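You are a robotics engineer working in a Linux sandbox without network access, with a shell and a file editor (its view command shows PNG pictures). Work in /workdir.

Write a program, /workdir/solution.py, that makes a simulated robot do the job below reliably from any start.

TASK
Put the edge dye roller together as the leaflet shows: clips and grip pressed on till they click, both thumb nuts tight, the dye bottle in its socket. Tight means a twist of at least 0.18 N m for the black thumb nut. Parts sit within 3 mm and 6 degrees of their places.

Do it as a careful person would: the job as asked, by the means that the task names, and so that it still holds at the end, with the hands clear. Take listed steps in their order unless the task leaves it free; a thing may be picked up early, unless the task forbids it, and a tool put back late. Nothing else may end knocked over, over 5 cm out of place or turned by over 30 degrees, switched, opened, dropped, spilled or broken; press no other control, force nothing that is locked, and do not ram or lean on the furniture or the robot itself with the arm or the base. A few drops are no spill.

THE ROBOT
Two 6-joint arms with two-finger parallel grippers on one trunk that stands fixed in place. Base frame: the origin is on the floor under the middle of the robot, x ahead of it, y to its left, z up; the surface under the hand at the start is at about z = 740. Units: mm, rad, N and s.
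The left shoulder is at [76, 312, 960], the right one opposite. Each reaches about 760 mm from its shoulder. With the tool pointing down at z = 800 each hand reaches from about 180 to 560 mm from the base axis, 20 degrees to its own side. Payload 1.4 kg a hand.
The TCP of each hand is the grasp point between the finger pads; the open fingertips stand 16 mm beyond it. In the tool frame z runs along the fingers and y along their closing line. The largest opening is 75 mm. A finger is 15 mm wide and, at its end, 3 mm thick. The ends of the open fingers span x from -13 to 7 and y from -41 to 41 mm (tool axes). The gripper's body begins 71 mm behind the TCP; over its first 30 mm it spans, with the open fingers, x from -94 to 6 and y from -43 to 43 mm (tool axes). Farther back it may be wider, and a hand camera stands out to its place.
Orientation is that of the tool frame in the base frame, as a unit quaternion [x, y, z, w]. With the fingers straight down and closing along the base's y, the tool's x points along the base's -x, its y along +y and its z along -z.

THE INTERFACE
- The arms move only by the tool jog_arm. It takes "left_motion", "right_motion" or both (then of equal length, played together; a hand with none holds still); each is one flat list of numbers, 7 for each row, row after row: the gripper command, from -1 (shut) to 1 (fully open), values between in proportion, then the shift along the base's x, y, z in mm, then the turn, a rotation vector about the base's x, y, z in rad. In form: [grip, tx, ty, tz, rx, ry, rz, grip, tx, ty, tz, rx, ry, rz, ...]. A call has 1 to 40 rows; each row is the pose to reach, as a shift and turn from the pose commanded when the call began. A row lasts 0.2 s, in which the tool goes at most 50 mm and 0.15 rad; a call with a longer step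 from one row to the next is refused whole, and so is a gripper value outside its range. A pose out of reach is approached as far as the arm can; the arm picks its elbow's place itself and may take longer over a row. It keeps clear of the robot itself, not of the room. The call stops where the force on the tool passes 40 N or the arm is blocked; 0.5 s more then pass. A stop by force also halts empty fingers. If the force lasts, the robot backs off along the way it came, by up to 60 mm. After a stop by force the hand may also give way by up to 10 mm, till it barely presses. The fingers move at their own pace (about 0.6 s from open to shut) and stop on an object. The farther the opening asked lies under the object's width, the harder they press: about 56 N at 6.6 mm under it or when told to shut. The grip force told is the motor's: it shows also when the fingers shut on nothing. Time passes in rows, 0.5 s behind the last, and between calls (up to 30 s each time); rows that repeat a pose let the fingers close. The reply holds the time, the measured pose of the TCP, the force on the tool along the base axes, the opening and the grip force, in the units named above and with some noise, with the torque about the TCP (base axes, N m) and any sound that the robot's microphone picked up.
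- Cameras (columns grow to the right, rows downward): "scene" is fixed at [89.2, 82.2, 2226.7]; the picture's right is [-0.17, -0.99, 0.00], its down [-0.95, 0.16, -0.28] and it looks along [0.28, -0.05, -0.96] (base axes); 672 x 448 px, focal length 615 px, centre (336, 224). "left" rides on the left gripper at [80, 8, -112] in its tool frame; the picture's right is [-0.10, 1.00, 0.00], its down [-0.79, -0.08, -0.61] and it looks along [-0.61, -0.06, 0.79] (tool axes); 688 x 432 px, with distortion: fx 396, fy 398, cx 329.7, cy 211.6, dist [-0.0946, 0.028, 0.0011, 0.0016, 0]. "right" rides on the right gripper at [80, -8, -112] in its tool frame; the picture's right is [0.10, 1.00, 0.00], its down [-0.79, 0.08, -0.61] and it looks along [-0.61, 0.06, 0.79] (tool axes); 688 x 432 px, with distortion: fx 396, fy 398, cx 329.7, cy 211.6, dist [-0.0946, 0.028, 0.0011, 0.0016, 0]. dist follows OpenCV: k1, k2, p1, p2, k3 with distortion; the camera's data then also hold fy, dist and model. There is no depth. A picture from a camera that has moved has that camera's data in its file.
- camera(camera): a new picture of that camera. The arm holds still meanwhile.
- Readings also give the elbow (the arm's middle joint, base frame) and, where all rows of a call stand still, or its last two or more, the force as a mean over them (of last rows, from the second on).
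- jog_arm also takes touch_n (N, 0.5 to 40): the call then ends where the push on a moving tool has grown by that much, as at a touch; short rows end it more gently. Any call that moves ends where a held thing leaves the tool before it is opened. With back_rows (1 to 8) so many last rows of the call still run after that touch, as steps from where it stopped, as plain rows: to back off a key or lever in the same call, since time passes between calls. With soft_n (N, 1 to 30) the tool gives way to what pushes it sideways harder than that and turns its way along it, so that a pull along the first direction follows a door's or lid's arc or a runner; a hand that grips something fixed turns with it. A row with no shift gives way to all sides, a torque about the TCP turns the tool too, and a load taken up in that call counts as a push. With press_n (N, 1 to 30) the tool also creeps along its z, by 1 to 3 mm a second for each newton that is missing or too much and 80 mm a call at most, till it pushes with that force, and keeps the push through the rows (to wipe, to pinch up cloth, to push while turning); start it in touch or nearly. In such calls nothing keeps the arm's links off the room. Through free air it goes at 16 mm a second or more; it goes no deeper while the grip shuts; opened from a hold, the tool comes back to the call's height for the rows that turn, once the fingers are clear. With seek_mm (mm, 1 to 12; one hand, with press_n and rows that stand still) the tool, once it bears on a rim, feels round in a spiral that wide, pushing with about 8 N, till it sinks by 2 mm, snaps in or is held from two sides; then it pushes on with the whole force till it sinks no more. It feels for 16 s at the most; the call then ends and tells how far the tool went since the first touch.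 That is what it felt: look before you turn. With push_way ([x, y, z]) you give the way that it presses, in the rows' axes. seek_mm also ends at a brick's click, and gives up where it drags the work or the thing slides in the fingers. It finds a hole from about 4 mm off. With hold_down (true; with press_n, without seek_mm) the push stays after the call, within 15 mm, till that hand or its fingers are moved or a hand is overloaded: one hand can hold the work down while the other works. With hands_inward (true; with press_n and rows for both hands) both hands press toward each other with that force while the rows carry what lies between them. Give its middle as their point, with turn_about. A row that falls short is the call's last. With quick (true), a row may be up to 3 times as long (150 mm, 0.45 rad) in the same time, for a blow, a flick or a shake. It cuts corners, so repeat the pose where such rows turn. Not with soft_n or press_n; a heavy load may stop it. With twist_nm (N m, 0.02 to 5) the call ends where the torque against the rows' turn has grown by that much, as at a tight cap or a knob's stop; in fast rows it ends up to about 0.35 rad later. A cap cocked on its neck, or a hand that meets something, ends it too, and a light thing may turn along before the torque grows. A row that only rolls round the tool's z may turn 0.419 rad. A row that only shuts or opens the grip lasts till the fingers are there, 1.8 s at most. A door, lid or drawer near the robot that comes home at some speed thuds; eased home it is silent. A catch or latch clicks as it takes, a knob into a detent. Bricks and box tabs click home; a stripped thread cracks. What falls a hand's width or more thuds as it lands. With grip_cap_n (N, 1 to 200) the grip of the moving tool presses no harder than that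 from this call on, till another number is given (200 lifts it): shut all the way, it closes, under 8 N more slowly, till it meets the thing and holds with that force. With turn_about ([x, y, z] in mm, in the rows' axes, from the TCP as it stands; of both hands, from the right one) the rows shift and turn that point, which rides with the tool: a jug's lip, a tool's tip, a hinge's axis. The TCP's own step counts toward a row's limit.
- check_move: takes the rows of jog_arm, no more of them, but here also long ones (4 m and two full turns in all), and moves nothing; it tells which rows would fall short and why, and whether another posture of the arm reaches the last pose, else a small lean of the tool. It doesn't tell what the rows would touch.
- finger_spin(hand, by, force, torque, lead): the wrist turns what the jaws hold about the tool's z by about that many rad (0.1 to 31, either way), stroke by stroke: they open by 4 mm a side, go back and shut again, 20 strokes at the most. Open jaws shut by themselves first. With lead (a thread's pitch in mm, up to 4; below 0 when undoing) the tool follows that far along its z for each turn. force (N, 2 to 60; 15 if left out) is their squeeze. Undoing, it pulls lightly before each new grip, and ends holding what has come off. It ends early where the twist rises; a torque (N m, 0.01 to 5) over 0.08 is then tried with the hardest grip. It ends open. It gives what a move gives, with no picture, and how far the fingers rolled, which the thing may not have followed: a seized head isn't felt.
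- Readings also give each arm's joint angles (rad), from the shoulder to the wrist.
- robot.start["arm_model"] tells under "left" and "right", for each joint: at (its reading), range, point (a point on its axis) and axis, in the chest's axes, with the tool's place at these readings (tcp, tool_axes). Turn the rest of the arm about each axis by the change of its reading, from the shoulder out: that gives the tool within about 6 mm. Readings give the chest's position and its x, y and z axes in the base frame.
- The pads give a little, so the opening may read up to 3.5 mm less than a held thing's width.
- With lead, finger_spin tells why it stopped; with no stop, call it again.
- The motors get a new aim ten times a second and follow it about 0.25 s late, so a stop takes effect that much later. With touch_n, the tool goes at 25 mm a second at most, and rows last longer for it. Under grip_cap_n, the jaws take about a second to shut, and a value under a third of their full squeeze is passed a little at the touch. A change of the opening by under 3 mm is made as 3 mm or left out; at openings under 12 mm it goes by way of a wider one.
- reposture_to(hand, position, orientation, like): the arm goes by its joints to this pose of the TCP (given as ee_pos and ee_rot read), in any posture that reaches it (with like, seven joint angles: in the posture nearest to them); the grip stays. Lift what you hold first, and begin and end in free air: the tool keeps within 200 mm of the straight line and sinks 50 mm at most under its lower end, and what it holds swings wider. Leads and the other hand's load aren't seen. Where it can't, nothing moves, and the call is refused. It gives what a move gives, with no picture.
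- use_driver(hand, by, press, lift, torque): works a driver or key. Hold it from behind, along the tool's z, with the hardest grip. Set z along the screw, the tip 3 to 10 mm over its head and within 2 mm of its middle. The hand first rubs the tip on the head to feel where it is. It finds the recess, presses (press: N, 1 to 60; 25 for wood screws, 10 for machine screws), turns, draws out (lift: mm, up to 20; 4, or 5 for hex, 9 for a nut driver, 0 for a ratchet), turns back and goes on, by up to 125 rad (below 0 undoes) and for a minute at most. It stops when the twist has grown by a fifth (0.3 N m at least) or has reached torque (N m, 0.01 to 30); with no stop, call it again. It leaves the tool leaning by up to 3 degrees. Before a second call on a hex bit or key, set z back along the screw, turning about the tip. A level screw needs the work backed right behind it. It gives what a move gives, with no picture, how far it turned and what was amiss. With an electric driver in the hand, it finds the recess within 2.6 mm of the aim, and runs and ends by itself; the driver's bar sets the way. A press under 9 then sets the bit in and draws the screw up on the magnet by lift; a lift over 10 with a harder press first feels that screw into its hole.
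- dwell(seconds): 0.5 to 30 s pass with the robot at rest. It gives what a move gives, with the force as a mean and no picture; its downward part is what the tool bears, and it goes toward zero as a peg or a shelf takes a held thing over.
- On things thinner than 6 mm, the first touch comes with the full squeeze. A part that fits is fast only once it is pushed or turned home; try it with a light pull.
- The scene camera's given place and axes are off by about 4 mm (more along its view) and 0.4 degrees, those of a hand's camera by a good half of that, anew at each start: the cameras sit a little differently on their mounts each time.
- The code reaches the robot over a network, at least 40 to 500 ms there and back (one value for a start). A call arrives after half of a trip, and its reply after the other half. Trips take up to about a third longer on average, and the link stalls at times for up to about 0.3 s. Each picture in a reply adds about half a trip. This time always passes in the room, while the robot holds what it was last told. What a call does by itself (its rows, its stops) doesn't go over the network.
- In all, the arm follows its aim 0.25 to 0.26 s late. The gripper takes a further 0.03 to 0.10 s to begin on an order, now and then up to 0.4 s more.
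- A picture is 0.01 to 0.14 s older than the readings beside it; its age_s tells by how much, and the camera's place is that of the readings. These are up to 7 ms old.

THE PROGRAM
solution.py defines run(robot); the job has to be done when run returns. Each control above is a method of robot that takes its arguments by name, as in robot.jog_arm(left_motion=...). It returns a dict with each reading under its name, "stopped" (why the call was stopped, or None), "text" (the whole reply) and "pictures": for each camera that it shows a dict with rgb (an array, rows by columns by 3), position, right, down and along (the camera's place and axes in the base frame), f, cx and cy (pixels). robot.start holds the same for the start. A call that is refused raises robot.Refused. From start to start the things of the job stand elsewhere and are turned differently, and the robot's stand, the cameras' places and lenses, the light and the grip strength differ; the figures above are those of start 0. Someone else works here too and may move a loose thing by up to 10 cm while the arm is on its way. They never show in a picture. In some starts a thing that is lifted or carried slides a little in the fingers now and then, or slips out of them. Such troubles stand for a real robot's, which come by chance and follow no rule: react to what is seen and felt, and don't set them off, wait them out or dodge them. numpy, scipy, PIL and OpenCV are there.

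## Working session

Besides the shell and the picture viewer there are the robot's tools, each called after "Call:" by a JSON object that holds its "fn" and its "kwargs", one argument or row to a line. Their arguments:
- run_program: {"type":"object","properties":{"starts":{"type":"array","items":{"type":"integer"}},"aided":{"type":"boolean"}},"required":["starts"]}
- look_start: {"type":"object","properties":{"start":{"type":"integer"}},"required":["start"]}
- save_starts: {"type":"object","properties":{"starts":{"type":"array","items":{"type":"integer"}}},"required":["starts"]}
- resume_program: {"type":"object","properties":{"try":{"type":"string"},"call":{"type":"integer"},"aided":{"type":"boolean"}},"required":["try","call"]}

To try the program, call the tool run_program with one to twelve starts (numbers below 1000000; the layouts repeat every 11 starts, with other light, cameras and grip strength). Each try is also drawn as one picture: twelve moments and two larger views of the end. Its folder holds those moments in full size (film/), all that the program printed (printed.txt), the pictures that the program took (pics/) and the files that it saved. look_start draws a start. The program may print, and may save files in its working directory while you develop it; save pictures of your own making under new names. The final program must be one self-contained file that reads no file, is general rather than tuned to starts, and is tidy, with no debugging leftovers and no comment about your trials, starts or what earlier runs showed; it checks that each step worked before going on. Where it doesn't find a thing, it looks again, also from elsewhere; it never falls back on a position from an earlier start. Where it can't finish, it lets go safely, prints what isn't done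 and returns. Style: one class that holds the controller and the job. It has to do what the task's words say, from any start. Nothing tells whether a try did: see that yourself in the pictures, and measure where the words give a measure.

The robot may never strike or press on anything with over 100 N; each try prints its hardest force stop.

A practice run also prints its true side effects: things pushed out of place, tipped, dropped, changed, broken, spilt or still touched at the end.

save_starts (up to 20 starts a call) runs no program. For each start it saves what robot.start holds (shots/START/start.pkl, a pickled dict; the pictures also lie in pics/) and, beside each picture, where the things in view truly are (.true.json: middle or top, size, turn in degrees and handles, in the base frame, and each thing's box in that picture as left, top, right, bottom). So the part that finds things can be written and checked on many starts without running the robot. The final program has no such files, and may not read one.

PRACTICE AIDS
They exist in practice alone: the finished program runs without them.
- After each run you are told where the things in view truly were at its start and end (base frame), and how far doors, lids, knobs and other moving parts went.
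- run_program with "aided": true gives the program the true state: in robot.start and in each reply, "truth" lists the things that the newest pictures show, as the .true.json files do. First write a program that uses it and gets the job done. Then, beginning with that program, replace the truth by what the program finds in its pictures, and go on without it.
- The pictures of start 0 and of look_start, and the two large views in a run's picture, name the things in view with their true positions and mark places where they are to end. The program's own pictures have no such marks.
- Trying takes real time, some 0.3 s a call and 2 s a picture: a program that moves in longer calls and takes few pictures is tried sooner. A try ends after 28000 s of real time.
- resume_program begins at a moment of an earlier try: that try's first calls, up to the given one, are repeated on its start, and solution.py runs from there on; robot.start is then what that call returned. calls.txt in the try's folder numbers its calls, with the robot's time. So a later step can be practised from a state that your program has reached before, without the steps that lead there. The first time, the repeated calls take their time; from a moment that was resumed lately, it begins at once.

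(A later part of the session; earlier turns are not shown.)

```bash
cd /workdir; wc -l src/*.py dev/*.py; cat src/a_geom.py; cat src/b_parts.py
```

```text
   349 src/a_geom.py
   172 src/b_parts.py
   236 src/c_arm.py
   190 src/d_see.py
  1069 src/e_job.py
    67 dev/ba.py
     8 dev/ed.py
    17 dev/env.py
    61 dev/fing.py
    86 dev/lib.py
    26 dev/mock.py
    10 dev/mv.py
    14 dev/ov.py
    17 dev/probe_body.py
    54 dev/shapes0.py
     9 dev/sheet.py
    86 dev/sim.py
    19 dev/tab.py
    44 dev/vis.py
    81 dev/wrap.py
  2615 total
from collections import Counter
from functools import cache
from itertools import product
from types import SimpleNamespace as Record

import cv2
import numpy as np
from scipy.ndimage import gaussian_filter1d
from scipy.spatial import ConvexHull
from scipy.spatial.transform import Rotation

X, Y, Z = np.eye(3)
inv = np.linalg.inv
norm = np.linalg.norm
rad = np.radians


# ---------------------------------------------------------------- geometry

def unit(v):
    return np.asarray(v, float) / (norm(v, axis=-1, keepdims=True) + 1e-12)


def rot(vector):
    return cv2.Rodrigues(np.array(vector, float))[0]


def turn(axis, degrees):
    return rot(np.asarray(axis) * rad(degrees))


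def rotvec(R):
    return Rotation.from_matrix(R[:3, :3]).as_rotvec()


def frame(p=(0, 0, 0), R=None):
    M = np.eye(4)
    M[:3, 3] = p
    if R is not None:
        M[:3, :3] = R
    return M


def carry(M, points):
    return np.asarray(points, float) @ M[:3, :3].T + M[:3, 3]


def shifted(M, by):
    return frame(M[:3, 3] + by, M[:3, :3])


def nudged(M, twist):
    """M turned about its own origin by twist[3:] and shifted by twist[:3] (outer axes)."""
    return frame(M[:3, 3] + twist[:3], rot(twist[3:]) @ M[:3, :3])


def gap(A, B):
    """The twist that takes pose B to pose A."""
    return np.r_[A[:3, 3] - B[:3, 3], rotvec(A[:3, :3] @ B[:3, :3].T)]


def lever(offset):
    """Carries a twist over to a point that lies offset from its own."""
    A = np.eye(6)
    A[:3, 3:] = np.cross(np.eye(3), offset).T
    return A


def in_axes(R):
    return np.kron(np.eye(2), R[:3, :3])


def doubt(shift, lift, tilt, yaw):
    """A covariance of a pose, from mm sideways and upward and degrees of tilt and yaw."""
    return np.diag(np.square([shift, shift, lift, rad(tilt), rad(tilt), rad(yaw)]))


def distance(A, B):
    """How far apart two poses are, a radian counting as 300 mm."""
    twist = gap(A, B)
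    return max(norm(twist[:3]), 300 * norm(twist[3:]))


def heading(v):
    return np.degrees(np.arctan2(v[1], v[0]))


def angle(a, b):
    return np.degrees(np.arccos(np.clip(unit(a) @ unit(b), -1, 1)))


def swing(a, b):
    """The shortest turn that takes direction a to direction b."""
    return turn(unit(np.cross(a, b)), angle(a, b))


# ---------------------------------------------------------------- shapes
# A shape is a union of convex solids, with points sampled along its edges.

TONES = dict(table=(200, 200, 190), green=(52, 95, 70), wood=(170, 120, 66), red=(175, 48, 43),
             black=(45, 45, 47), blue=(40, 78, 155), brass=(175, 130, 25), cream=(200, 197, 182),
             brown=(52, 32, 28), white=(200, 200, 205), steel=(np.nan,) * 3)


def hull(corners, tone, step=3.0, edges=True):
    corners = np.array(corners, float)
    planes = np.unique(ConvexHull(corners).equations.round(4) + 0.0, axis=0)
    on = np.abs(corners @ planes[:, :3].T + planes[:, 3]) < 0.03
    rows = []
    for i in range(len(planes) if edges else 0):
        for j in range(i):
            both = corners[on[:, i] & on[:, j]]
            if len(both) == 2:
                n = max(1, round(norm(both[1] - both[0]) / step))
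                for s in (np.arange(n) + 0.5) / n:
                    rows.append([both[0] + s * (both[1] - both[0]), unit(both[1] - both[0]),
                                 planes[i, :3], planes[j, :3]])
    middle = corners.mean(axis=0)
    return Record(planes=planes, corners=corners, tone=tone, rows=np.reshape(rows, (-1, 4, 3)), hole=False,
                  middle=middle, radius=norm(corners - middle, axis=1).max())


def box(xs, ys, zs, tone, step=3.0, edges=True):
    return hull([(x, y, z) for x in xs for y in ys for z in zs], tone, step, edges)


def rod(centre, axis, span, radius, tone, step=3.0, hole=False):
    """A cylinder, or a cone where two radii are given; a hole shows its rims and hides nothing."""
    u = unit(np.cross(axis, Y if abs(axis[2]) > 0.9 else Z))
    v = np.cross(axis, u)
    radii = np.broadcast_to(radius, 2)
    ends = [np.array(centre, float) + s * axis for s in span]

    def spoke(a):
        return np.cos(a) * u + np.sin(a) * v

    def side(a):
        return unit(spoke(a) + axis * (radii[0] - radii[1]) / (span[1] - span[0]))

    rows = []
    for end, r, sign in zip(ends, radii, (-1, 1)):
        for a in np.linspace(0, 2 * np.pi, max(12, round(2 * np.pi * r / step)), endpoint=False):
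            rows.append([end + r * spoke(a), spoke(a + np.pi / 2), sign * axis, -side(a) if hole else side(a)])
    n = max(2, round((span[1] - span[0]) / step))
    for a in np.arange(0 if hole else 30) * np.pi / 15:
        p, q = (end + r * spoke(a) for end, r in zip(ends, radii))
        for s in (np.arange(n) + 0.5) / n:
            rows.append([p + s * (q - p), unit(q - p), side(a - np.pi / 30), side(a + np.pi / 30)])
    corners = [end + r * spoke(a) for end, r in zip(ends, radii) for a in np.arange(12) * np.pi / 6]
    solid = hull(corners, tone, edges=False)
    solid.rows, solid.hole = np.array(rows), hole
    return solid


def rounded_rim(half_length, half_width, height, radius, tone):
    """The outer edges of an open box with rounded corners; like a hole, it hides nothing."""
    solid = hull([((half_length - radius * (1 - np.cos(a))) * s, (half_width - radius * (1 - np.sin(a))) * t, z)
                  for s, t, z, a in product((-1, 1), (-1, 1), (0, height), np.linspace(0, np.pi / 2, 5))], tone)
    solid.hole = True
    return solid


def set_off(solid, by):
    planes = np.c_[solid.planes[:, :3], solid.planes[:, 3] - solid.planes[:, :3] @ by]
    return Record(planes=planes, corners=solid.corners + by, tone=solid.tone, middle=solid.middle + by,
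                  radius=solid.radius)


def depth_in(solid, points):
    return -(points @ solid.planes[:, :3].T + solid.planes[:, 3]).max(axis=-1)


def shape(*parts):
    """Joins solids and drops the edges that the union hides or smooths over."""
    solids = [s for s in parts if not s.hole]
    rows, tones = [], []
    for part in parts:
        p, _, n1, n2 = part.rows.transpose(1, 0, 2)
        keep = np.ones(len(p), bool)
        if not part.hole:
            others = [s for s in solids if s is not part]
            alike = [s for s in others if s.tone == part.tone]

            def inside(a, b, among):
                return sum((depth_in(s, p + 0.2 * (a * n1 + b * n2)) > 0 for s in among), np.zeros(len(p))) > 0

            keep = ~inside(1, 1, others) | (inside(1, -1, others) != inside(-1, 1, others))
            keep &= inside(1, 1, others) | ~(inside(1, -1, alike) | inside(-1, 1, alike))
        rows.append(part.rows[keep])
        tones += [TONES[part.tone]] * keep.sum()
    corners = np.concatenate([s.corners for s in solids])
    middle = (corners.min(axis=0) + corners.max(axis=0)) / 2
    return Record(solids=solids, rows=np.concatenate(rows), tones=np.reshape(tones, (-1, 3)), corners=corners,
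                  middle=middle, radius=norm(corners - middle, axis=1).max())


def first_hits(items, eye, points):
    """Where the rays from eye through points first meet the placed shapes: fraction of the way, and tone."""
    rays = points - eye
    reach = np.full(len(points), np.inf)
    tones = np.tile(np.array(TONES['table'], float), (len(points), 1))
    for form, pose in items:
        start, local = (eye - pose[:3, 3]) @ pose[:3, :3], rays @ pose[:3, :3]
        ways = unit(local)

        def passing(ball):
            to = ball.middle - start
            return np.flatnonzero(to @ to - (ways @ to) ** 2 < ball.radius ** 2)

        for solid in form.solids if len(passing(form)) else ():
            near = passing(solid)
            if not len(near):
                continue
            slope = local[near] @ solid.planes[:, :3].T + 1e-12
            t = -(solid.planes[:, :3] @ start + solid.planes[:, 3]) / slope
            enter = np.where(slope < 0, t, 0).max(axis=1)
            hit = (enter < np.where(slope > 0, t, np.inf).min(axis=1)) & (enter < reach[near])
            reach[near[hit]] = enter[hit]
            tones[near[hit]] = TONES[solid.tone]
    return reach, tones


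# ---------------------------------------------------------------- pictures

def project(picture, camera, points):
    """Pixels and depths of points, seen from the camera pose."""
    c = carry(inv(camera), points)
    depth = np.maximum(c[..., 2], 1.0)
    x, y = np.clip(c[..., 0] / depth, -1.5, 1.5), np.clip(c[..., 1] / depth, -1.5, 1.5)
    k1, k2, p1, p2, k3 = picture.get('dist', np.zeros(5))
    r2 = x * x + y * y
    gain = 1 + r2 * (k1 + r2 * (k2 + r2 * k3))
    u = x * gain + 2 * p1 * x * y + p2 * (r2 + 2 * x * x)
    v = y * gain + p1 * (r2 + 2 * y * y) + 2 * p2 * x * y
    pixels = np.stack([u * picture['f'] + picture['cx'], v * picture.get('fy', picture['f']) + picture['cy']], -1)
    return pixels, c[..., 2]


def sight(picture, camera, pixels):
    """Unit rays through pixels."""
    K = np.array([[picture['f'], 0, picture['cx']], [0, picture.get('fy', picture['f']), picture['cy']], [0, 0, 1]])
    flat = cv2.undistortPoints(np.reshape(pixels, (-1, 1, 2)).astype(float), K,
                               np.array(picture.get('dist', np.zeros(5)), float))[:, 0]
    return unit(np.c_[flat, np.ones(len(flat))] @ camera[:3, :3].T)


def given_camera(picture):
    axes = np.array([picture['right'], picture['down'], picture['along']]).T
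    return frame(picture['position'], Rotation.from_matrix(axes).as_matrix())


def in_frame(picture, pixels, depth, border=3):
    height, width = picture['rgb'].shape[:2]
    return (depth > 30) & (pixels > border).all(-1) & (pixels < (width - border, height - border)).all(-1)


def outline(picture, camera, form, pose, scene, border=3):
    """The edge points of a placed shape that the camera should see, and the colour step due at each."""
    eye = camera[:3, 3]
    p = carry(pose, form.rows[:, 0])
    along, n1, n2 = (form.rows[:, k] @ pose[:3, :3].T for k in (1, 2, 3))
    way = unit(eye - p)
    f1, f2 = (n1 * way).sum(1), (n2 * way).sum(1)
    rim = f1 * f2 < 0
    pixels, depth = project(picture, camera, p)
    crease = (f1 > 0.06) & (f2 > 0.06) & ((n1 * n2).sum(1) < 0.9)
    end_on = np.abs((along * way).sum(1)) > 0.97
    k = np.flatnonzero((rim | crease) & in_frame(picture, pixels, depth, border) & ~end_on)
    across = unit(np.cross(along[k], way[k]))
    across *= np.sign((across * (n1 + n2)[k]).sum(1, keepdims=True) + 1e-9)
    beside = np.where(rim[k], depth[k] * 1.2 / picture['f'], 0)
    reach, tones = first_hits(scene, eye, p[k] + across * beside[:, None])
    clear = (1 - reach) * depth[k] < np.where(rim[k], 2.2, 0.7)
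    due = np.where(rim[k, None], tones - form.tones[k], np.nan)
    k, across, due = k[clear], across[clear], due[clear]
    run = unit(project(picture, camera, p[k] + 0.5 * along[k])[0] - pixels[k])
    normal = run[:, ::-1] * (1, -1)
    step = ((project(picture, camera, p[k] + 0.1 * across)[0] - pixels[k]) * normal).sum(1, keepdims=True) * 10
    return Record(points=p[k], pixels=pixels[k], normal=normal * np.sign(step), due=due, rim=rim[k],
                  tones=form.tones[k], gain=across * np.abs(step))


def edge_marks(picture, line, span, count=5):
    """For each outline point the likeliest edges within span pixels across it: offsets and strengths."""
    offsets = np.arange(-span - 3, span + 3.01, 0.5)
    grid = line.pixels[:, None] + offsets[None, :, None] * line.normal[:, None]
    run = (line.normal[:, ::-1] * (1, -1))[:, None]
    strips = [cv2.remap(picture['levels'], (grid + s * run).astype(np.float32), None, cv2.INTER_LINEAR,
                        borderMode=cv2.BORDER_REPLICATE) for s in (-1.3, 0, 1.3)]
    colours = sum(strips) / 3
    slope = gaussian_filter1d(colours, 1.3, axis=1, order=1) * 2
    askew = norm(gaussian_filter1d(strips[2] - strips[0], 1.3, axis=1), axis=2) / 2.6
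    contrast = np.nan_to_num(norm(line.due, axis=1))[:, None]
    known = contrast > 45
    size = norm(slope, axis=2)
    alike = (slope * unit(np.nan_to_num(line.due))[:, None]).sum(2) / (size + 1e-6)
    fits = np.where(known, np.clip(0.25 + 1.5 * alike, 0.03, 1), 1)
    floor = 1.5 + 0.025 * colours.mean(axis=2) + 0.025 * contrast * known
    a, b, c = size[:, :-2], size[:, 1:-1], size[:, 2:]
    strength = np.where((b > a) & (b >= c) & (np.abs(offsets[1:-1]) <= span),
                        (fits * size ** 2 / (size ** 2 + floor ** 2 + 5 * askew ** 2))[:, 1:-1], 0)
    where = offsets[1:-1] + 0.25 * np.clip((a - c) / np.minimum(a - 2 * b + c, -1e-6), -1, 1)
    best = np.argsort(-strength, axis=1)[:, :count]
    return np.take_along_axis(where, best, 1), np.take_along_axis(strength, best, 1)


def support(where, strength, moved, blur):
    """How well marks lie on an outline that was moved across itself, and each mark's share in that."""
    near = strength * np.exp(-0.5 * ((where - moved[:, None]) / blur) ** 2)
    total = near.sum(1) + 0.12
    return near.max(1), near / total[:, None]


def best_shift(J, where, strength, root, mean, span, rng):
    """The parameter change (prior: mean, and root of the covariance) that lays an outline on marks within span.

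    Returns the change and the information that the picture gives about it."""
    A = J @ root
    rest = J @ mean
    worth = min(1.0, 6.0 / np.sqrt(len(J)))

    def settle(e):
        for blur in (1.8, 1.4, 1.1, 0.9, 0.8, 0.7):
            share = support(where, strength, A @ e + rest, blur)[1]
            w = share.sum(1) * worth / blur ** 2
            aim = (share * where).sum(1) / (share.sum(1) + 1e-9) - rest
            e = np.linalg.solve((A.T * w) @ A + np.eye(6), A.T @ (w * aim))
        fit = support(where, strength, A @ e + rest, 1.0)[0]
        return worth * np.log(fit + 0.2).sum() - 0.5 * e @ e, e, w

    def scattered(seeds, count, pixels):
        scatter = np.linalg.cholesky(inv(A.T @ A / len(A) * 6 / pixels ** 2 + np.eye(6)))
        steps = rng.normal(size=(count * len(seeds), 6)) * rng.uniform(0.4, 1.3, (count * len(seeds), 1))
        return np.r_[seeds, np.repeat(seeds, count, axis=0) + steps @ scatter.T]

    kept = here = np.linalg.solve(root, -mean)[None]
    if span > 5:
        bins = np.arange(-span - 6, span + 6, 0.5)
        few = rng.permutation(len(J))[:240]
        for count, pixels, blur, keep in ((1800, span * 0.7, max(1.8, span / 6), 40),
                                          (30, span * 0.3, max(1.5, span / 9), 20), (30, span * 0.15, 1.2, 4)):
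            tries = scattered(kept, count, pixels)
            table = np.log(0.2 + (strength[few, :, None] * np.exp(
                -0.5 * ((where[few, :, None] - bins) / blur) ** 2)).max(1))
            at = np.clip((tries @ A[few].T + rest[few] - bins[0]) * 2 + 0.5, 0, len(bins) - 1).astype(int)
            score = table[np.arange(len(few)), at].mean(1) * len(J) * worth - 0.5 * (tries ** 2).sum(1)
            kept = tries[np.argsort(-score)[:keep]]
        kept = np.r_[here, kept]
    _, e, w = max(map(settle, kept), key=lambda r: r[0])
    return root @ e + mean, (J.T * w) @ J

# ---------------------------------------------------------------- the kit
# Each part is described as it sits in the finished roller, in the base's axes.

TABLE = 740.0
ORIGIN = np.zeros(3)
SIDES = (-1, 1)
LEVEL = np.eye(3)


def pinch(point, axis, width, face, cost=0.0):
    """Two opposite faces for the pads: where to aim, the closing line, and the faces' extent (low, high)."""
    return Record(point=np.array(point, float), axis=axis, width=width, face=np.array(face, float), cost=cost)


def kind(name, parts, seats=(), pinches=(), rests=(LEVEL,), falls=(), fold=1, axis=Z, weight=0.0, way=-Z, entry=0.0,
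         stop=0.0, drop=0.0, slack=(1.2, 1.2), play=(0.7, 0.7, 0.3, 0.4, 0.4, 0.6), press=(), host=None):
    """A sort of thing.

    rests: ways to set it down; falls: other ways it may lie; fold: the order of its symmetry about axis.
    It goes in along way. It meets a rim at entry before its seat, unless it is within slack (along x, and across), and
    slides in till stop before it, the last drop of that by itself. play: how loosely it sits, in mm and degrees;
    press: the forces to try till it snaps; host: the sort that takes it."""
    form = shape(*parts)
    return Record(name=name, form=form, laden=form, middle=form.middle, radius=form.radius, weight=weight,
                  seats=[frame(p) for p in seats], pinches=pinches, rests=rests, falls=falls, axis=axis, round=fold > 2,
                  spins=np.array([frame(R=turn(axis, 360 * k / fold)) for k in range(fold)]),
                  way=way, entry=entry, stop=stop, drop=drop, slack=np.array(slack), press=press, host=host,
                  play=np.diag(np.r_[play[:3], rad(play[3:])] ** 2), riders=(), grasps=None)


def base_solids():
    solids = [box((-79.6, 79.6), (-99.8, 99.8), (0, 11.3), 'green', 4),
              rod((30.2, 78.2, 0), Z, (11.3, 27.6), 20.4, 'green'),
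              rod((30.2, 78.2, 0), Z, (11.3, 27.6), 16.5, 'green', hole=True)]
    for s in SIDES:
        y, wall = 36.5 * s, (11.3, 25.3)
        solids += [box((62.7 * s, 77.7 * s), (-13.6, 39.7), (11.3, 67.4), 'green'),
                   rod((70 * s, 28, 0), Z, (67.4, 87.1), 2.6, 'steel', 2),
                   box((49.2 * s, 52.9 * s), (-19.7, 19.7), (11.3, 16.8), 'green'),
                   box((-12, 12), (99.8 * s, 122.2 * s), (0, 2.9), 'steel')]
        for t in SIDES:
            solids += [box((-49.7, 49.7), (y + 5.5 * t, y + 9.4 * t), wall, 'green'),
                       box((45.7 * t, 49.7 * t), (y - 5.5, y + 5.5), wall, 'green')]
    return solids


BASE = kind('base', base_solids())
PARTS_BOARD = kind('parts board', [
    box((-85, 85), (-145, 145), (0, 8.3), 'wood', 5),
    *[box((-65, 5), (y + 5.5 * s, y + 11.3 * s), (8.3, 20), 'wood', 5) for y in (25, -35) for s in SIDES],
    *[box((60 + 3 * s, 60 + 9 * s), (y - 4, y + 4), (8.3, 19), 'wood', 5) for y in (15, -45) for s in SIDES],
    *[box((x, x + 10), (-120, -100), (8.3, 17), 'wood', 5) for x in (-70, -50, 0, 20)]])
ROLLER_REST = kind('roller rest', [
    box((-90, 90), (-150, 150), (0, 8.3), 'wood', 5),
    *[box((40.4 * s, 50 * s), (-145, -20.4), (8.3, 20.2), 'wood', 5) for s in SIDES],
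    *[box((-50 + 5 * s, -50 + 18 * s), (y - 4, y + 4), (8.3, 44), 'wood', 5) for y in (55, 135) for s in SIDES],
    *[box((40 + 13 * s, 40 + 17 * s), (117, 146), (8.3, 14), 'wood', 5) for s in SIDES]])
TROUGH = kind('trough', [
    rounded_rim(47.8, 25.8, 27.6, 4.3, 'cream'), box((-46, 46), (-24, 24), (0, 2), 'cream', edges=False),
    *[box((-44, 44), (24 * s, 25.8 * s), (0, 27.6), 'cream', edges=False) for s in SIDES],
    *[box((46 * s, 47.8 * s), (-22, 22), (0, 27.6), 'cream', edges=False) for s in SIDES]],
    seats=[(0, 0, 12)], fold=2, weight=0.4, entry=14, slack=(1.3, 1.3), play=(0.8, 0.8, 0.3, 0.4, 0.4, 0.9),
    pinches=[pinch((0, 0, 23), Y, 52, ((-48, 0, 0), (48, 0, 28))),
             *[pinch((47 * s, 0, 21), X, 2, ((47 * s, -24, 2), (47 * s, 24, 28)), 3) for s in SIDES],
             pinch((0, 25, 21), Y, 2, ((-46, 25, 2), (46, 25, 28)), 3)])
CHEEK = kind('cheek', [
    box(xs, (-5, 5), (0, top), 'steel', 2) for xs, top in
    (((-45, -12.9), 46), ((-12.9, -3.3), 32), ((-3.3, 22.7), 46), ((22.7, 29), 30), ((29, 45), 46))],
    seats=[(0, -36.5, 12), (0, 36.5, 12)], weight=1.1, entry=14, slack=(0.9, 0.8), play=(0.5, 0.4, 0.3, 2, 0.4, 0.4),
    pinches=[pinch((4, 0, 39), Y, 10, ((-3, 0, 0), (22, 0, 46)))])
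ROLLER = kind('roller', [
    rod(ORIGIN, Y, (-9.8, 9.8), 27.9, 'brass'), rod(ORIGIN, Y, (-63.4, 46.2), 4, 'steel', 2),
    *[rod((0, 28 * s, 0), Y, (-2.3, 2.3), 6.4, 'steel', 2) for s in SIDES]],
    seats=[(-8, 0, 48)], fold=24, axis=Y, weight=4.0, entry=16.5, slack=(1.0, 1.3), play=(0.7, 1.2, 0.3, 0.4, 0.4, 0.7),
    host=CHEEK, pinches=[pinch((0, 0, 16), Y, 20, ((-14, 0, 5), (14, 0, 26)))])
WIPER = kind('wiper', [box((-2.5, 2.5), (-46, 46), (0, 15), 'black', 2),
                       box((-2.5, 2.5), (-13.5, 13.5), (15, 24), 'black', 2)],
             seats=[(25.9, 0, 42)], fold=2, weight=0.1, entry=16, slack=(0.8, 9), play=(0.6, 1.8, 0.3, 0.4, 2, 0.6),
             host=CHEEK,
             pinches=[pinch((0, 0, 19), X, 5, ((0, -13, 0), (0, 13, 24))),
                      pinch((0, 0, 20), Y, 27, ((-2.5, 0, 15), (2.5, 0, 24)), 0.5)])
CLIP = kind('clip', [box((-13.8, 13.8), (-6.8, 6.8), (6, 14), 'red', 1.5),
                     box((-3.7, 3.7), (-3.9, 3.9), (0, 6), 'red', 1.5)],
            seats=[(-8, -36.5, 53), (-8, 36.5, 53)], fold=2, weight=0.05, entry=5, stop=1.2, slack=(1.1, 9),
            play=(0.8, 1.5, 0.6, 2, 1, 2), press=(22, 26, 30), host=CHEEK,
            rests=(LEVEL, turn(X, 180), turn(X, 90)), falls=(turn(Y, 90), turn(Y, 28)),
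            pinches=[*[pinch((x, 0, 10 + x / 5), Y, 14, ((-14, 0, 6), (14, 0, 14)), x / 8) for x in (0, 7)],
                     *[pinch((0, 0, z), X, 28, ((0, -7, 6), (0, 7, 14)), cost) for z, cost in ((10, 0.3), (7, 0.9))]])
GRIP = kind('grip', [rod(ORIGIN, Y, (-9.6, 9.6), 15.7, 'black', 2),
                     rod(ORIGIN, Y, (-4, 9.6), 4.2, 'black', 1.5, hole=True)],
            seats=[(-8, -60, 48)], fold=24, axis=Y, weight=0.2, way=Y, entry=14, play=(1, 2.5, 0.6, 0.8, 0.4, 0.8),
            press=(16, 20, 24, 28), host=ROLLER,
            rests=(LEVEL, turn(X, 90), turn(X, -90)),
            pinches=[pinch(ORIGIN, X, 32, ((0, -10, -2), (0, 10, 2)))])
PLATE = kind('plate', [
    *[box(xs, ys, (0, 4.8), 'steel') for xs, ys in (((-80, 80), (-29, -23.6)), ((-80, 80), (1.5, 29)),
                                                    ((-80, -31.4), (-23.6, 1.5)), ((15, 80), (-23.6, 1.5)))],
    *[rod((70 * s, 17, 0), Z, (0, 4.8), 3.8, 'steel', 1.5, hole=True) for s in SIDES]],
    seats=[(0, 11, 68.2)], weight=3.0, entry=19, drop=4,
    pinches=[pinch((x, 0, 1), Y, 58, ((-80, 0, 0), (80, 0, 5))) for x in (0, 12)])
FENCE = kind('fence', [
    box((-80, 80), (-13.5, 13.5), (0, 3.8), 'blue'), box((-35.6, 35.6), (-13.5, -8.6), (3.8, 20), 'blue'),
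    *[rod((70 * s, 1.5, 0), Z, (0, 3.8), 3.8, 'blue', 1.5, hole=True) for s in SIDES]],
    seats=[(0, 26.5, 73)], weight=0.4, entry=14.5, pinches=[pinch((0, -11, 13), Y, 5, ((-35, -11, 4), (35, -11, 20)))])
NUT = kind('nut', [rod(ORIGIN, Z, (12.6, 24.6), 13.7, 'black', 2), rod(ORIGIN, Z, (0, 12.6), 9.15, 'steel', 2),
                   rod(ORIGIN, Z, (0, 24.6), 3.1, 'black', 1.5, hole=True)],
           seats=[(-70, 28, 77.5), (70, 28, 77.5)], fold=24, weight=0.3, entry=10, stop=6, slack=(1.4, 1.4),
           play=(0.4, 0.4, 2.5, 1, 1, 1),
           rests=(LEVEL, turn(X, 180), turn(X, 90)), falls=(turn(X, 70),),
           pinches=[pinch((0, 0, 19), Y, 27, ((-3, 0, 12.6), (3, 0, 25))),
                    pinch((0, 0, 6), Y, 18, ((-2, 0, 0), (2, 0, 12.6)), 1)])
BOTTLE = kind('bottle', [
    rod(ORIGIN, Z, span, radius, tone) for span, radius, tone in
    (((0, 19.8), 16, 'brown'), ((19.8, 54.5), 16, 'white'), ((54.5, 59), 16, 'brown'), ((59, 69.2), (16, 8.8), 'brown'),
     ((69.2, 80.6), 8.8, 'white'), ((80.6, 97), (4.1, 1.8), 'white'))],
    seats=[(30.2, 78.2, 12)], fold=24, weight=0.6, entry=15.6, slack=(0.9, 0.9), play=(0.4, 0.4, 0.3, 0.8, 0.8, 1),
    rests=(LEVEL, turn(X, 90)),
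    pinches=[pinch((0, 0, z), Y, 32, ((-2, 0, 2), (2, 0, 59))) for z in (50, 36)])

STEPS = (TROUGH, CHEEK, ROLLER, WIPER, CLIP, GRIP, PLATE, FENCE, NUT, BOTTLE)
FIXTURES = (BASE, PARTS_BOARD, ROLLER_REST)
LOOSE = (BOTTLE, TROUGH, NUT, CLIP)


def stow(board, *riders):
    """Tells which parts lie ready on a board, and where."""
    forms = [(board.form, ORIGIN)] + [(sort.form, np.array(place, float)) for sort, place in riders]
    board.riders = riders
    board.laden = Record(solids=[set_off(solid, place) for form, place in forms for solid in form.solids],
                         rows=np.concatenate([form.rows + np.outer((1, 0, 0, 0), place) for form, place in forms]),
                         tones=np.concatenate([form.tones for form, _ in forms]),
                         middle=board.middle, radius=board.radius)


stow(PARTS_BOARD, (CHEEK, (-30, 25, 9)), (CHEEK, (-30, -35, 9)), (WIPER, (60, -15, 9)))
stow(ROLLER_REST, (ROLLER, (-50, 95, 41)), (GRIP, (40, 131, 25)), (PLATE, (0, -51, 21)), (FENCE, (0, -125, 21)))


def lowest(form, pose):
    return carry(pose, form.corners)[:, 2].min()


def resting(sort, R, place):
    """The pose of a part turned by R, with its middle over place and its lowest point at place's height."""
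    pose = frame(place - R @ sort.middle, R)
    return shifted(pose, Z * (place[2] - lowest(sort.form, pose)))


def nearest_spin(sort, pose, other):
    """Of the poses that look the same as this one, the one that is turned most like the other."""
    same = pose @ sort.spins
    return same[np.argmax((same[:, :3, :3] * other[:3, :3]).sum(axis=(1, 2)))]


def misplacement(sort, pose, due):
    """The twist from where a part should be to where it is, leaving out turns that don't show."""
    if sort.round:
        pose = frame(pose[:3, 3], swing(due[:3, :3] @ sort.axis, pose[:3, :3] @ sort.axis) @ due[:3, :3])
    return gap(nearest_spin(sort, pose, due), due)


def stances(sort, step, fallen=True):
    """The distinct orientations in which a part can lie on a level surface, step degrees apart."""
    if not sort.seats:
        return [turn(Z, yaw) for yaw in np.arange(-48, 49, step)]
    found = []
    for R in sort.rests + sort.falls * fallen:
        period = 360 / len(sort.spins) if abs((R @ sort.axis)[2]) > 0.99 else 360
        found += [turn(Z, yaw) @ R for yaw in np.arange(0, period - 1e-6, step)]
    return found
```

```bash
cd /workdir; cat src/c_arm.py
```

```text
# ---------------------------------------------------------------- the arm and its hand

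DOWN = np.diag([-1.0, 1.0, -1.0])
UPPER_ARM, FOREARM, WRIST_LINK, ELBOW_BEND, SHOULDER_OUT = 264.0, 252.24, 74.0, 0.2402, 20.0
WRIST_TO_TCP = np.array([44.0, 0.0, 166.3])
LIMITS = np.array([(-1.6, 1.6), (-0.6, 1.9), (0.42, 2.8), (-1.5, 1.5), (-1.5, 1.5), (-2.03, 2.03)])
STIFFNESS = np.array([80.0, 80.0, 80.0, 10.0, 10.0, 10.0])
DRAG = np.array([3.5, -8.0, 8.0, 6.0, -5.0, 5.0]) * 1e-3
FLAW_DOUBT = np.square(np.r_[[rad(1.9)] * 6, [rad(2.4)] * 4, [2.2] * 3, [rad(0.7)] * 3, [1.9 / 300] * 9,
                             [1.0] * 3, [rad(0.2)] * 3])
FLAWS = len(FLAW_DOUBT)
TRUNK_FRONT, TRUNK_TOP = 160.0, 870.0
HAND_CORNERS = np.array([(x, y * side, z) for side in SIDES for x, y, z in (
    (7, 41, 16), (10, 60, -60), (-102, 60, -45), (-90, 45, -215), (0, 45, -215), (106, 24, -100), (106, 24, -138))], float)
WIDEST = 75.0
FINGERTIP = 16.0
LEAN_STEP = 7.5


def forward(shoulder, q):
    a, b, t = q[1], q[1] + q[2] - ELBOW_BEND, q[1] + q[2] + q[3]
    out = SHOULDER_OUT + UPPER_ARM * np.sin(a) + FOREARM * np.sin(b) + WRIST_LINK * np.sin(t)
    up = UPPER_ARM * np.cos(a) + FOREARM * np.cos(b) + WRIST_LINK * np.cos(t)
    R = rot(Z * q[0]) @ rot(Y * (t - np.pi)) @ rot(X * q[4]) @ rot(Z * q[5]) @ DOWN
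    return frame(shoulder + (out * np.cos(q[0]), out * np.sin(q[0]), up) + R @ WRIST_TO_TCP, R)


def inverse(shoulder, poses, offsets=0.0):
    """Joint angles for tool poses, and the room left to the joints' limits and the trunk (negative: out of reach)."""
    R, (low, high) = poses[..., :3, :3], LIMITS.T + offsets
    wrist = poses[..., :3, 3] - R @ WRIST_TO_TCP - shoulder
    az = np.arctan2(wrist[..., 1], wrist[..., 0])
    c, s = np.cos(az), np.sin(az)
    across = c[..., None] * R[..., 1, :] - s[..., None] * R[..., 0, :]
    t = np.pi + np.arctan2(-c * R[..., 0, 2] - s * R[..., 1, 2], -R[..., 2, 2])
    out = np.hypot(wrist[..., 0], wrist[..., 1]) - SHOULDER_OUT - WRIST_LINK * np.sin(t)
    up = wrist[..., 2] - WRIST_LINK * np.cos(t)
    stretch = (out ** 2 + up ** 2 - UPPER_ARM ** 2 - FOREARM ** 2) / (2 * UPPER_ARM * FOREARM)
    longest = np.cos(low[2] - ELBOW_BEND)
    bend = np.arccos(np.clip(stretch, -1, longest))
    a = np.arctan2(out, up) - np.arctan2(FOREARM * np.sin(bend), UPPER_ARM + FOREARM * np.cos(bend))
    q = np.stack([az, a, bend + ELBOW_BEND, t - a - bend - ELBOW_BEND, np.arcsin(np.clip(across[..., 2], -1, 1)),
                  np.arctan2(-across[..., 0], across[..., 1])], -1)
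    room = np.minimum(q - low, high - q)
    room[..., 2] = np.minimum(high[2] - q[..., 2], (longest - stretch) * 2)
    ahead, above = (poses[..., k, 3:] + R[..., k, :] @ HAND_CORNERS.T - edge
                    for k, edge in ((0, TRUNK_FRONT), (2, TRUNK_TOP)))
    return q, np.minimum(room.min(-1), (np.maximum(ahead, above).min(-1) - 25) / 150)


def jacobian(shoulder, q):
    here = forward(shoulder, q)
    outward, across = np.array([np.cos(q[0]), np.sin(q[0]), 0]), np.array([-np.sin(q[0]), np.cos(q[0]), 0])
    a, b, t = q[1], q[1] + q[2] - ELBOW_BEND, q[1] + q[2] + q[3]
    links = [SHOULDER_OUT * outward] + [size * (np.sin(lean) * outward + np.cos(lean) * Z)
                                        for size, lean in ((UPPER_ARM, a), (FOREARM, b), (WRIST_LINK, t))]
    pivots = shoulder + np.cumsum([np.zeros(3), *links, np.zeros(3)], axis=0)
    axes = np.array([Z, across, across, across, np.sin(t) * Z - np.cos(t) * outward, -here[:3, 2]])
    return np.r_[np.cross(axes, here[:3, 3] - pivots).T, axes.T]


def joint_flaws(shoulder, pose):
    J = jacobian(shoulder, inverse(shoulder, pose)[0])
    return np.c_[J, J[:, 1:5] * J[2, 1:5] / 1000]


@cache
def mid_flaws(*shoulder):
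    middle = np.add(shoulder, (340, -50 * np.sign(shoulder[1]), -110))
    return middle, joint_flaws(np.array(shoulder), frame(middle, aimed(0, 10, 0))) * np.repeat((1, 0), 3)[:, None]


def flaw_basis(shoulder, pose):
    """How the true tool pose departs from the read one: by the joints' offsets and sag, by a shift and turn of the
    whole arm, by a warp of its space, and by what is left over here and now."""
    middle, there = mid_flaws(*shoulder)
    warp = np.kron(pose[:3, 3] - middle, np.eye(6, 3))
    return np.c_[joint_flaws(shoulder, pose) - there, np.eye(6), warp, np.eye(6)]


def within_reach(shoulder, pose):
    """The pose, moved level along the arm and tipped as far as it takes to reach it."""
    if inverse(shoulder, pose)[1] >= 0.015:
        return pose
    outward = unit((pose[:3, 3] - shoulder) * (1, 1, 0))
    shifts, tips = np.arange(-120, 121, 3), np.arange(-24, 25, 1.5)
    tries = np.array([[nudged(pose, np.r_[ORIGIN, np.cross(Z, outward) * rad(tip)])] * len(shifts) for tip in tips])
    tries[..., :3, 3] += np.outer(shifts, outward)
    worth = np.minimum(inverse(shoulder, tries)[1], 0.015) * 1e4 - np.hypot(shifts, 4 * tips[:, None])
    return tries[np.unravel_index(worth.argmax(), worth.shape)]


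def eased(length, pace):
    """Fractions of a move, one a row, that speed up to pace mm a row and slow down again."""
    for count in range(1, 200):
        steps = np.minimum(np.minimum(np.arange(count) + 1, count - np.arange(count)) * pace / 3, pace)
        if steps.sum() >= length:
            break
    return np.cumsum(steps) / steps.sum()


def line_to(start, end, pace):
    return [nudged(start, gap(end, start) * s) for s in eased(distance(start, end), pace)]


def aimed(azimuth, pitch, roll):
    return turn(Z, azimuth) @ turn(Y, -pitch) @ turn(Z, roll) @ DOWN


def finger_shape(side):
    """The part of a finger that the hand's camera sees, with its pad in the plane y = 0."""
    knee = [(7.05, 0.06, -11), (7.05, 7.54, -11), (-29.5, 0.9, -11), (-29.5, 2.9, -11)]
    tip = [(x, y, 16.1) for x in (-5.4, 6.9) for y in (0.06, 2.84)]
    root = [(7.5, 0.06, -50), (7.5, 23.4, -50), (-40.2, 0.9, -30), (-40.2, 2.9, -30)]
    form = shape(hull(np.array(tip + knee) * (1, side, 1), 'black', 1.5),
                 hull(np.array(knee + root) * (1, side, 1), 'black', 3))
    x, z = form.rows[:, 0, 0], form.rows[:, 0, 2]
    seen = (z > -45) & ((z > -27) | (x > 0))
    form.rows, form.tones = form.rows[seen], form.tones[seen]
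    return form


FINGERS = {side: finger_shape(side) for side in SIDES}
KNUCKLES = {side: shape(hull(np.array([(x, y, z) for x, z in ((8, -46), (8, -75), (-100, -75), (-100, -40), (-60, -30),
                                                              (-40, -22)) for y in (-0.5, 25 if z < -39 else 6)])
                             * (1, side, 1), 'black', edges=False)) for side in SIDES}
PALM = shape(box((-100, 10), (-64, 64), (-100, -60), 'black', edges=False))


def hand_items(tool, opening):
    """The hand as placed shapes that can hide things from its camera."""
    return [(PALM, tool)] + [(forms[side], tool @ frame((0, side * opening / 2, 0)))
                             for side in SIDES for forms in (FINGERS, KNUCKLES)]


def along_line(corners, step):
    corners = np.array(corners, float)
    return np.concatenate([np.linspace(a, b, int(norm(b - a) / step) + 2) for a, b in zip(corners, corners[1:])])


def lattice(low, high, step):
    axes = [np.linspace(a, b, int((b - a) / step + 0.999) + 1) for a, b in zip(low, high)]
    return np.stack(np.meshgrid(*axes), -1).reshape(-1, 3)


FINGER_SKIN = np.concatenate([
    along_line([(7, 0, -20), (7, 0, 16), (-5.4, 0, 16), (-30, 0, -10)], 3.5),
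    along_line([(7, 7.5, -11), (7, 2.9, 16), (-5.4, 2.9, 16), (-30, 5, -10)], 3.5),
    along_line([(7, 7.5, -11), (8, 24, -52), (9, 24, -70)], 6), along_line([(7, 0, -20), (9, 0, -60)], 8),
    along_line([(-30, 2, -10), (-48, 3, -23), (-68, 4, -33), (-102, 5, -41), (-102, 24, -56), (8, 24, -52)], 7),
    along_line([(-30, 7, -11), (-50, 20, -42)], 7), along_line([(-12, 6, -4), (-20, 21, -45)], 7)])
HAND_SKIN = np.concatenate([
    lattice((-100, -48, -62), (12, 48, -62), 20), lattice((12, -48, -95), (12, 48, -75), 20),
    lattice((-100, -48, -95), (-100, 48, -95), 20), along_line([(-10, 0, -114), (70, 0, -114)], 9),
    lattice((66, -24, -138), (106, 24, -100), 14), lattice((-90, -45, -215), (0, 45, -125), 45)])


def skin(opening):
    """Points on the hand's outside, in the tool frame."""
    return np.concatenate([(FINGER_SKIN + Y * opening / 2) * (1, side, 1) for side in SIDES] + [HAND_SKIN])


def on_pad(points):
    """Whether points, given in the tool frame, lie within a pad's outline."""
    x, z = points[..., 0], points[..., 2]
    return (x < 6.5) & (z < 15.5) & (z > -14) & (x > z - 20.5)


def grasp(sort, p, pose):
    """A tool pose in a part's frame, with the middle of the pads' hold and a cost for how weak that is."""
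    face = lattice(*p.face, 1.5)
    held = face[on_pad(carry(inv(pose), face))]
    extent = np.sqrt(held.var(axis=0).sum()) if len(held) > 3 else 0.0
    points = carry(pose, np.r_[skin(p.width + 3), skin(p.width + 10)])
    points = points[norm(points - sort.middle, axis=1) < sort.radius + 2]
    free = extent > 1.7 and not any((depth_in(solid, points) > -1.2).any() for solid in sort.form.solids)
    return Record(pose=pose, pinch=p, spot=held.mean(axis=0) if len(held) else p.point,
                  cost=p.cost + (3.5 / extent) ** 2 if free else np.inf)


def grasps_of(sort):
    """All grasps of a part; those that follow each other differ by one step of lean about the closing line."""
    if sort.grasps is None:
        sort.grasps = []
        for p, depth, flip, lean in product(sort.pinches, (1, 3, 5.5, 8.5, 12.5), SIDES, np.arange(0, 360, LEAN_STEP)):
            z = turn(p.axis, lean) @ -Z
            R = np.array([np.cross(p.axis * flip, z), p.axis * flip, z]).T
            sort.grasps.append(grasp(sort, p, frame(p.point - R @ (0.5, 0, FINGERTIP - depth), R)))
    return sort.grasps


# ---------------------------------------------------------------- free space
# What stands on the table is kept as a map of heights, one cell a square millimetre.

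MAP_CORNER, MAP_SIZE = np.array([130, -840]), (800, 1680)
MARGINS = (1, 2, 4, 8)


def height_maps(items):
    """The heights of placed shapes, grown by each of MARGINS."""
    tops = np.full(MAP_SIZE, TABLE, np.float32)
    for form, pose in items:
        for solid in form.solids:
            corners = carry(pose, solid.corners)[:, :2] - MAP_CORNER
            (x0, y0), (x1, y1) = (np.clip(np.round(c), 0, MAP_SIZE).astype(int)
                                  for c in (corners.min(axis=0), corners.max(axis=0) + 1))
            normals = solid.planes[:, :3] @ pose[:3, :3].T
            offsets = solid.planes[:, 3] - normals @ pose[:3, 3]
            x, y = np.arange(x0, x1)[:, None] + MAP_CORNER[0], np.arange(y0, y1) + MAP_CORNER[1]
            top, bottom = np.full((2, x1 - x0, y1 - y0), np.inf) * np.reshape((1, -1), (2, 1, 1))
            for n, d in zip(normals, offsets):
                z = -(n[0] * x + n[1] * y + d) / (n[2] if abs(n[2]) > 1e-4 else 1e-4)
                top, bottom = (top, np.maximum(bottom, z)) if n[2] < -1e-4 else (np.minimum(top, z), bottom)
            tops[x0:x1, y0:y1] = np.maximum(tops[x0:x1, y0:y1], np.where(top > bottom, top, 0))
    return [cv2.dilate(tops, cv2.getStructuringElement(cv2.MORPH_ELLIPSE, (2 * m + 1,) * 2)) + m for m in MARGINS]


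def height_at(heights, points):
    cells = np.clip(np.round(points[..., :2] - MAP_CORNER), 0, np.subtract(MAP_SIZE, 1)).astype(np.int32)
    return heights[cells[..., 0], cells[..., 1]]


def clearance(maps, poses, points):
    """For each pose the widest of MARGINS that the points, riding with it, keep from everything; else 0."""
    room = np.zeros(len(poses))
    for first in range(0, len(poses), 500):
        left = np.arange(first, min(first + 500, len(poses)))
        block = poses[left].astype(np.float32)
        placed = points.astype(np.float32) @ block[:, :3, :3].transpose(0, 2, 1) + block[:, None, :3, 3]
        for margin, heights in zip(MARGINS, maps):
            free = (placed[..., 2] >= height_at(heights, placed)).all(axis=1)
            left, placed = left[free], placed[free]
            room[left] = margin
    return room
```

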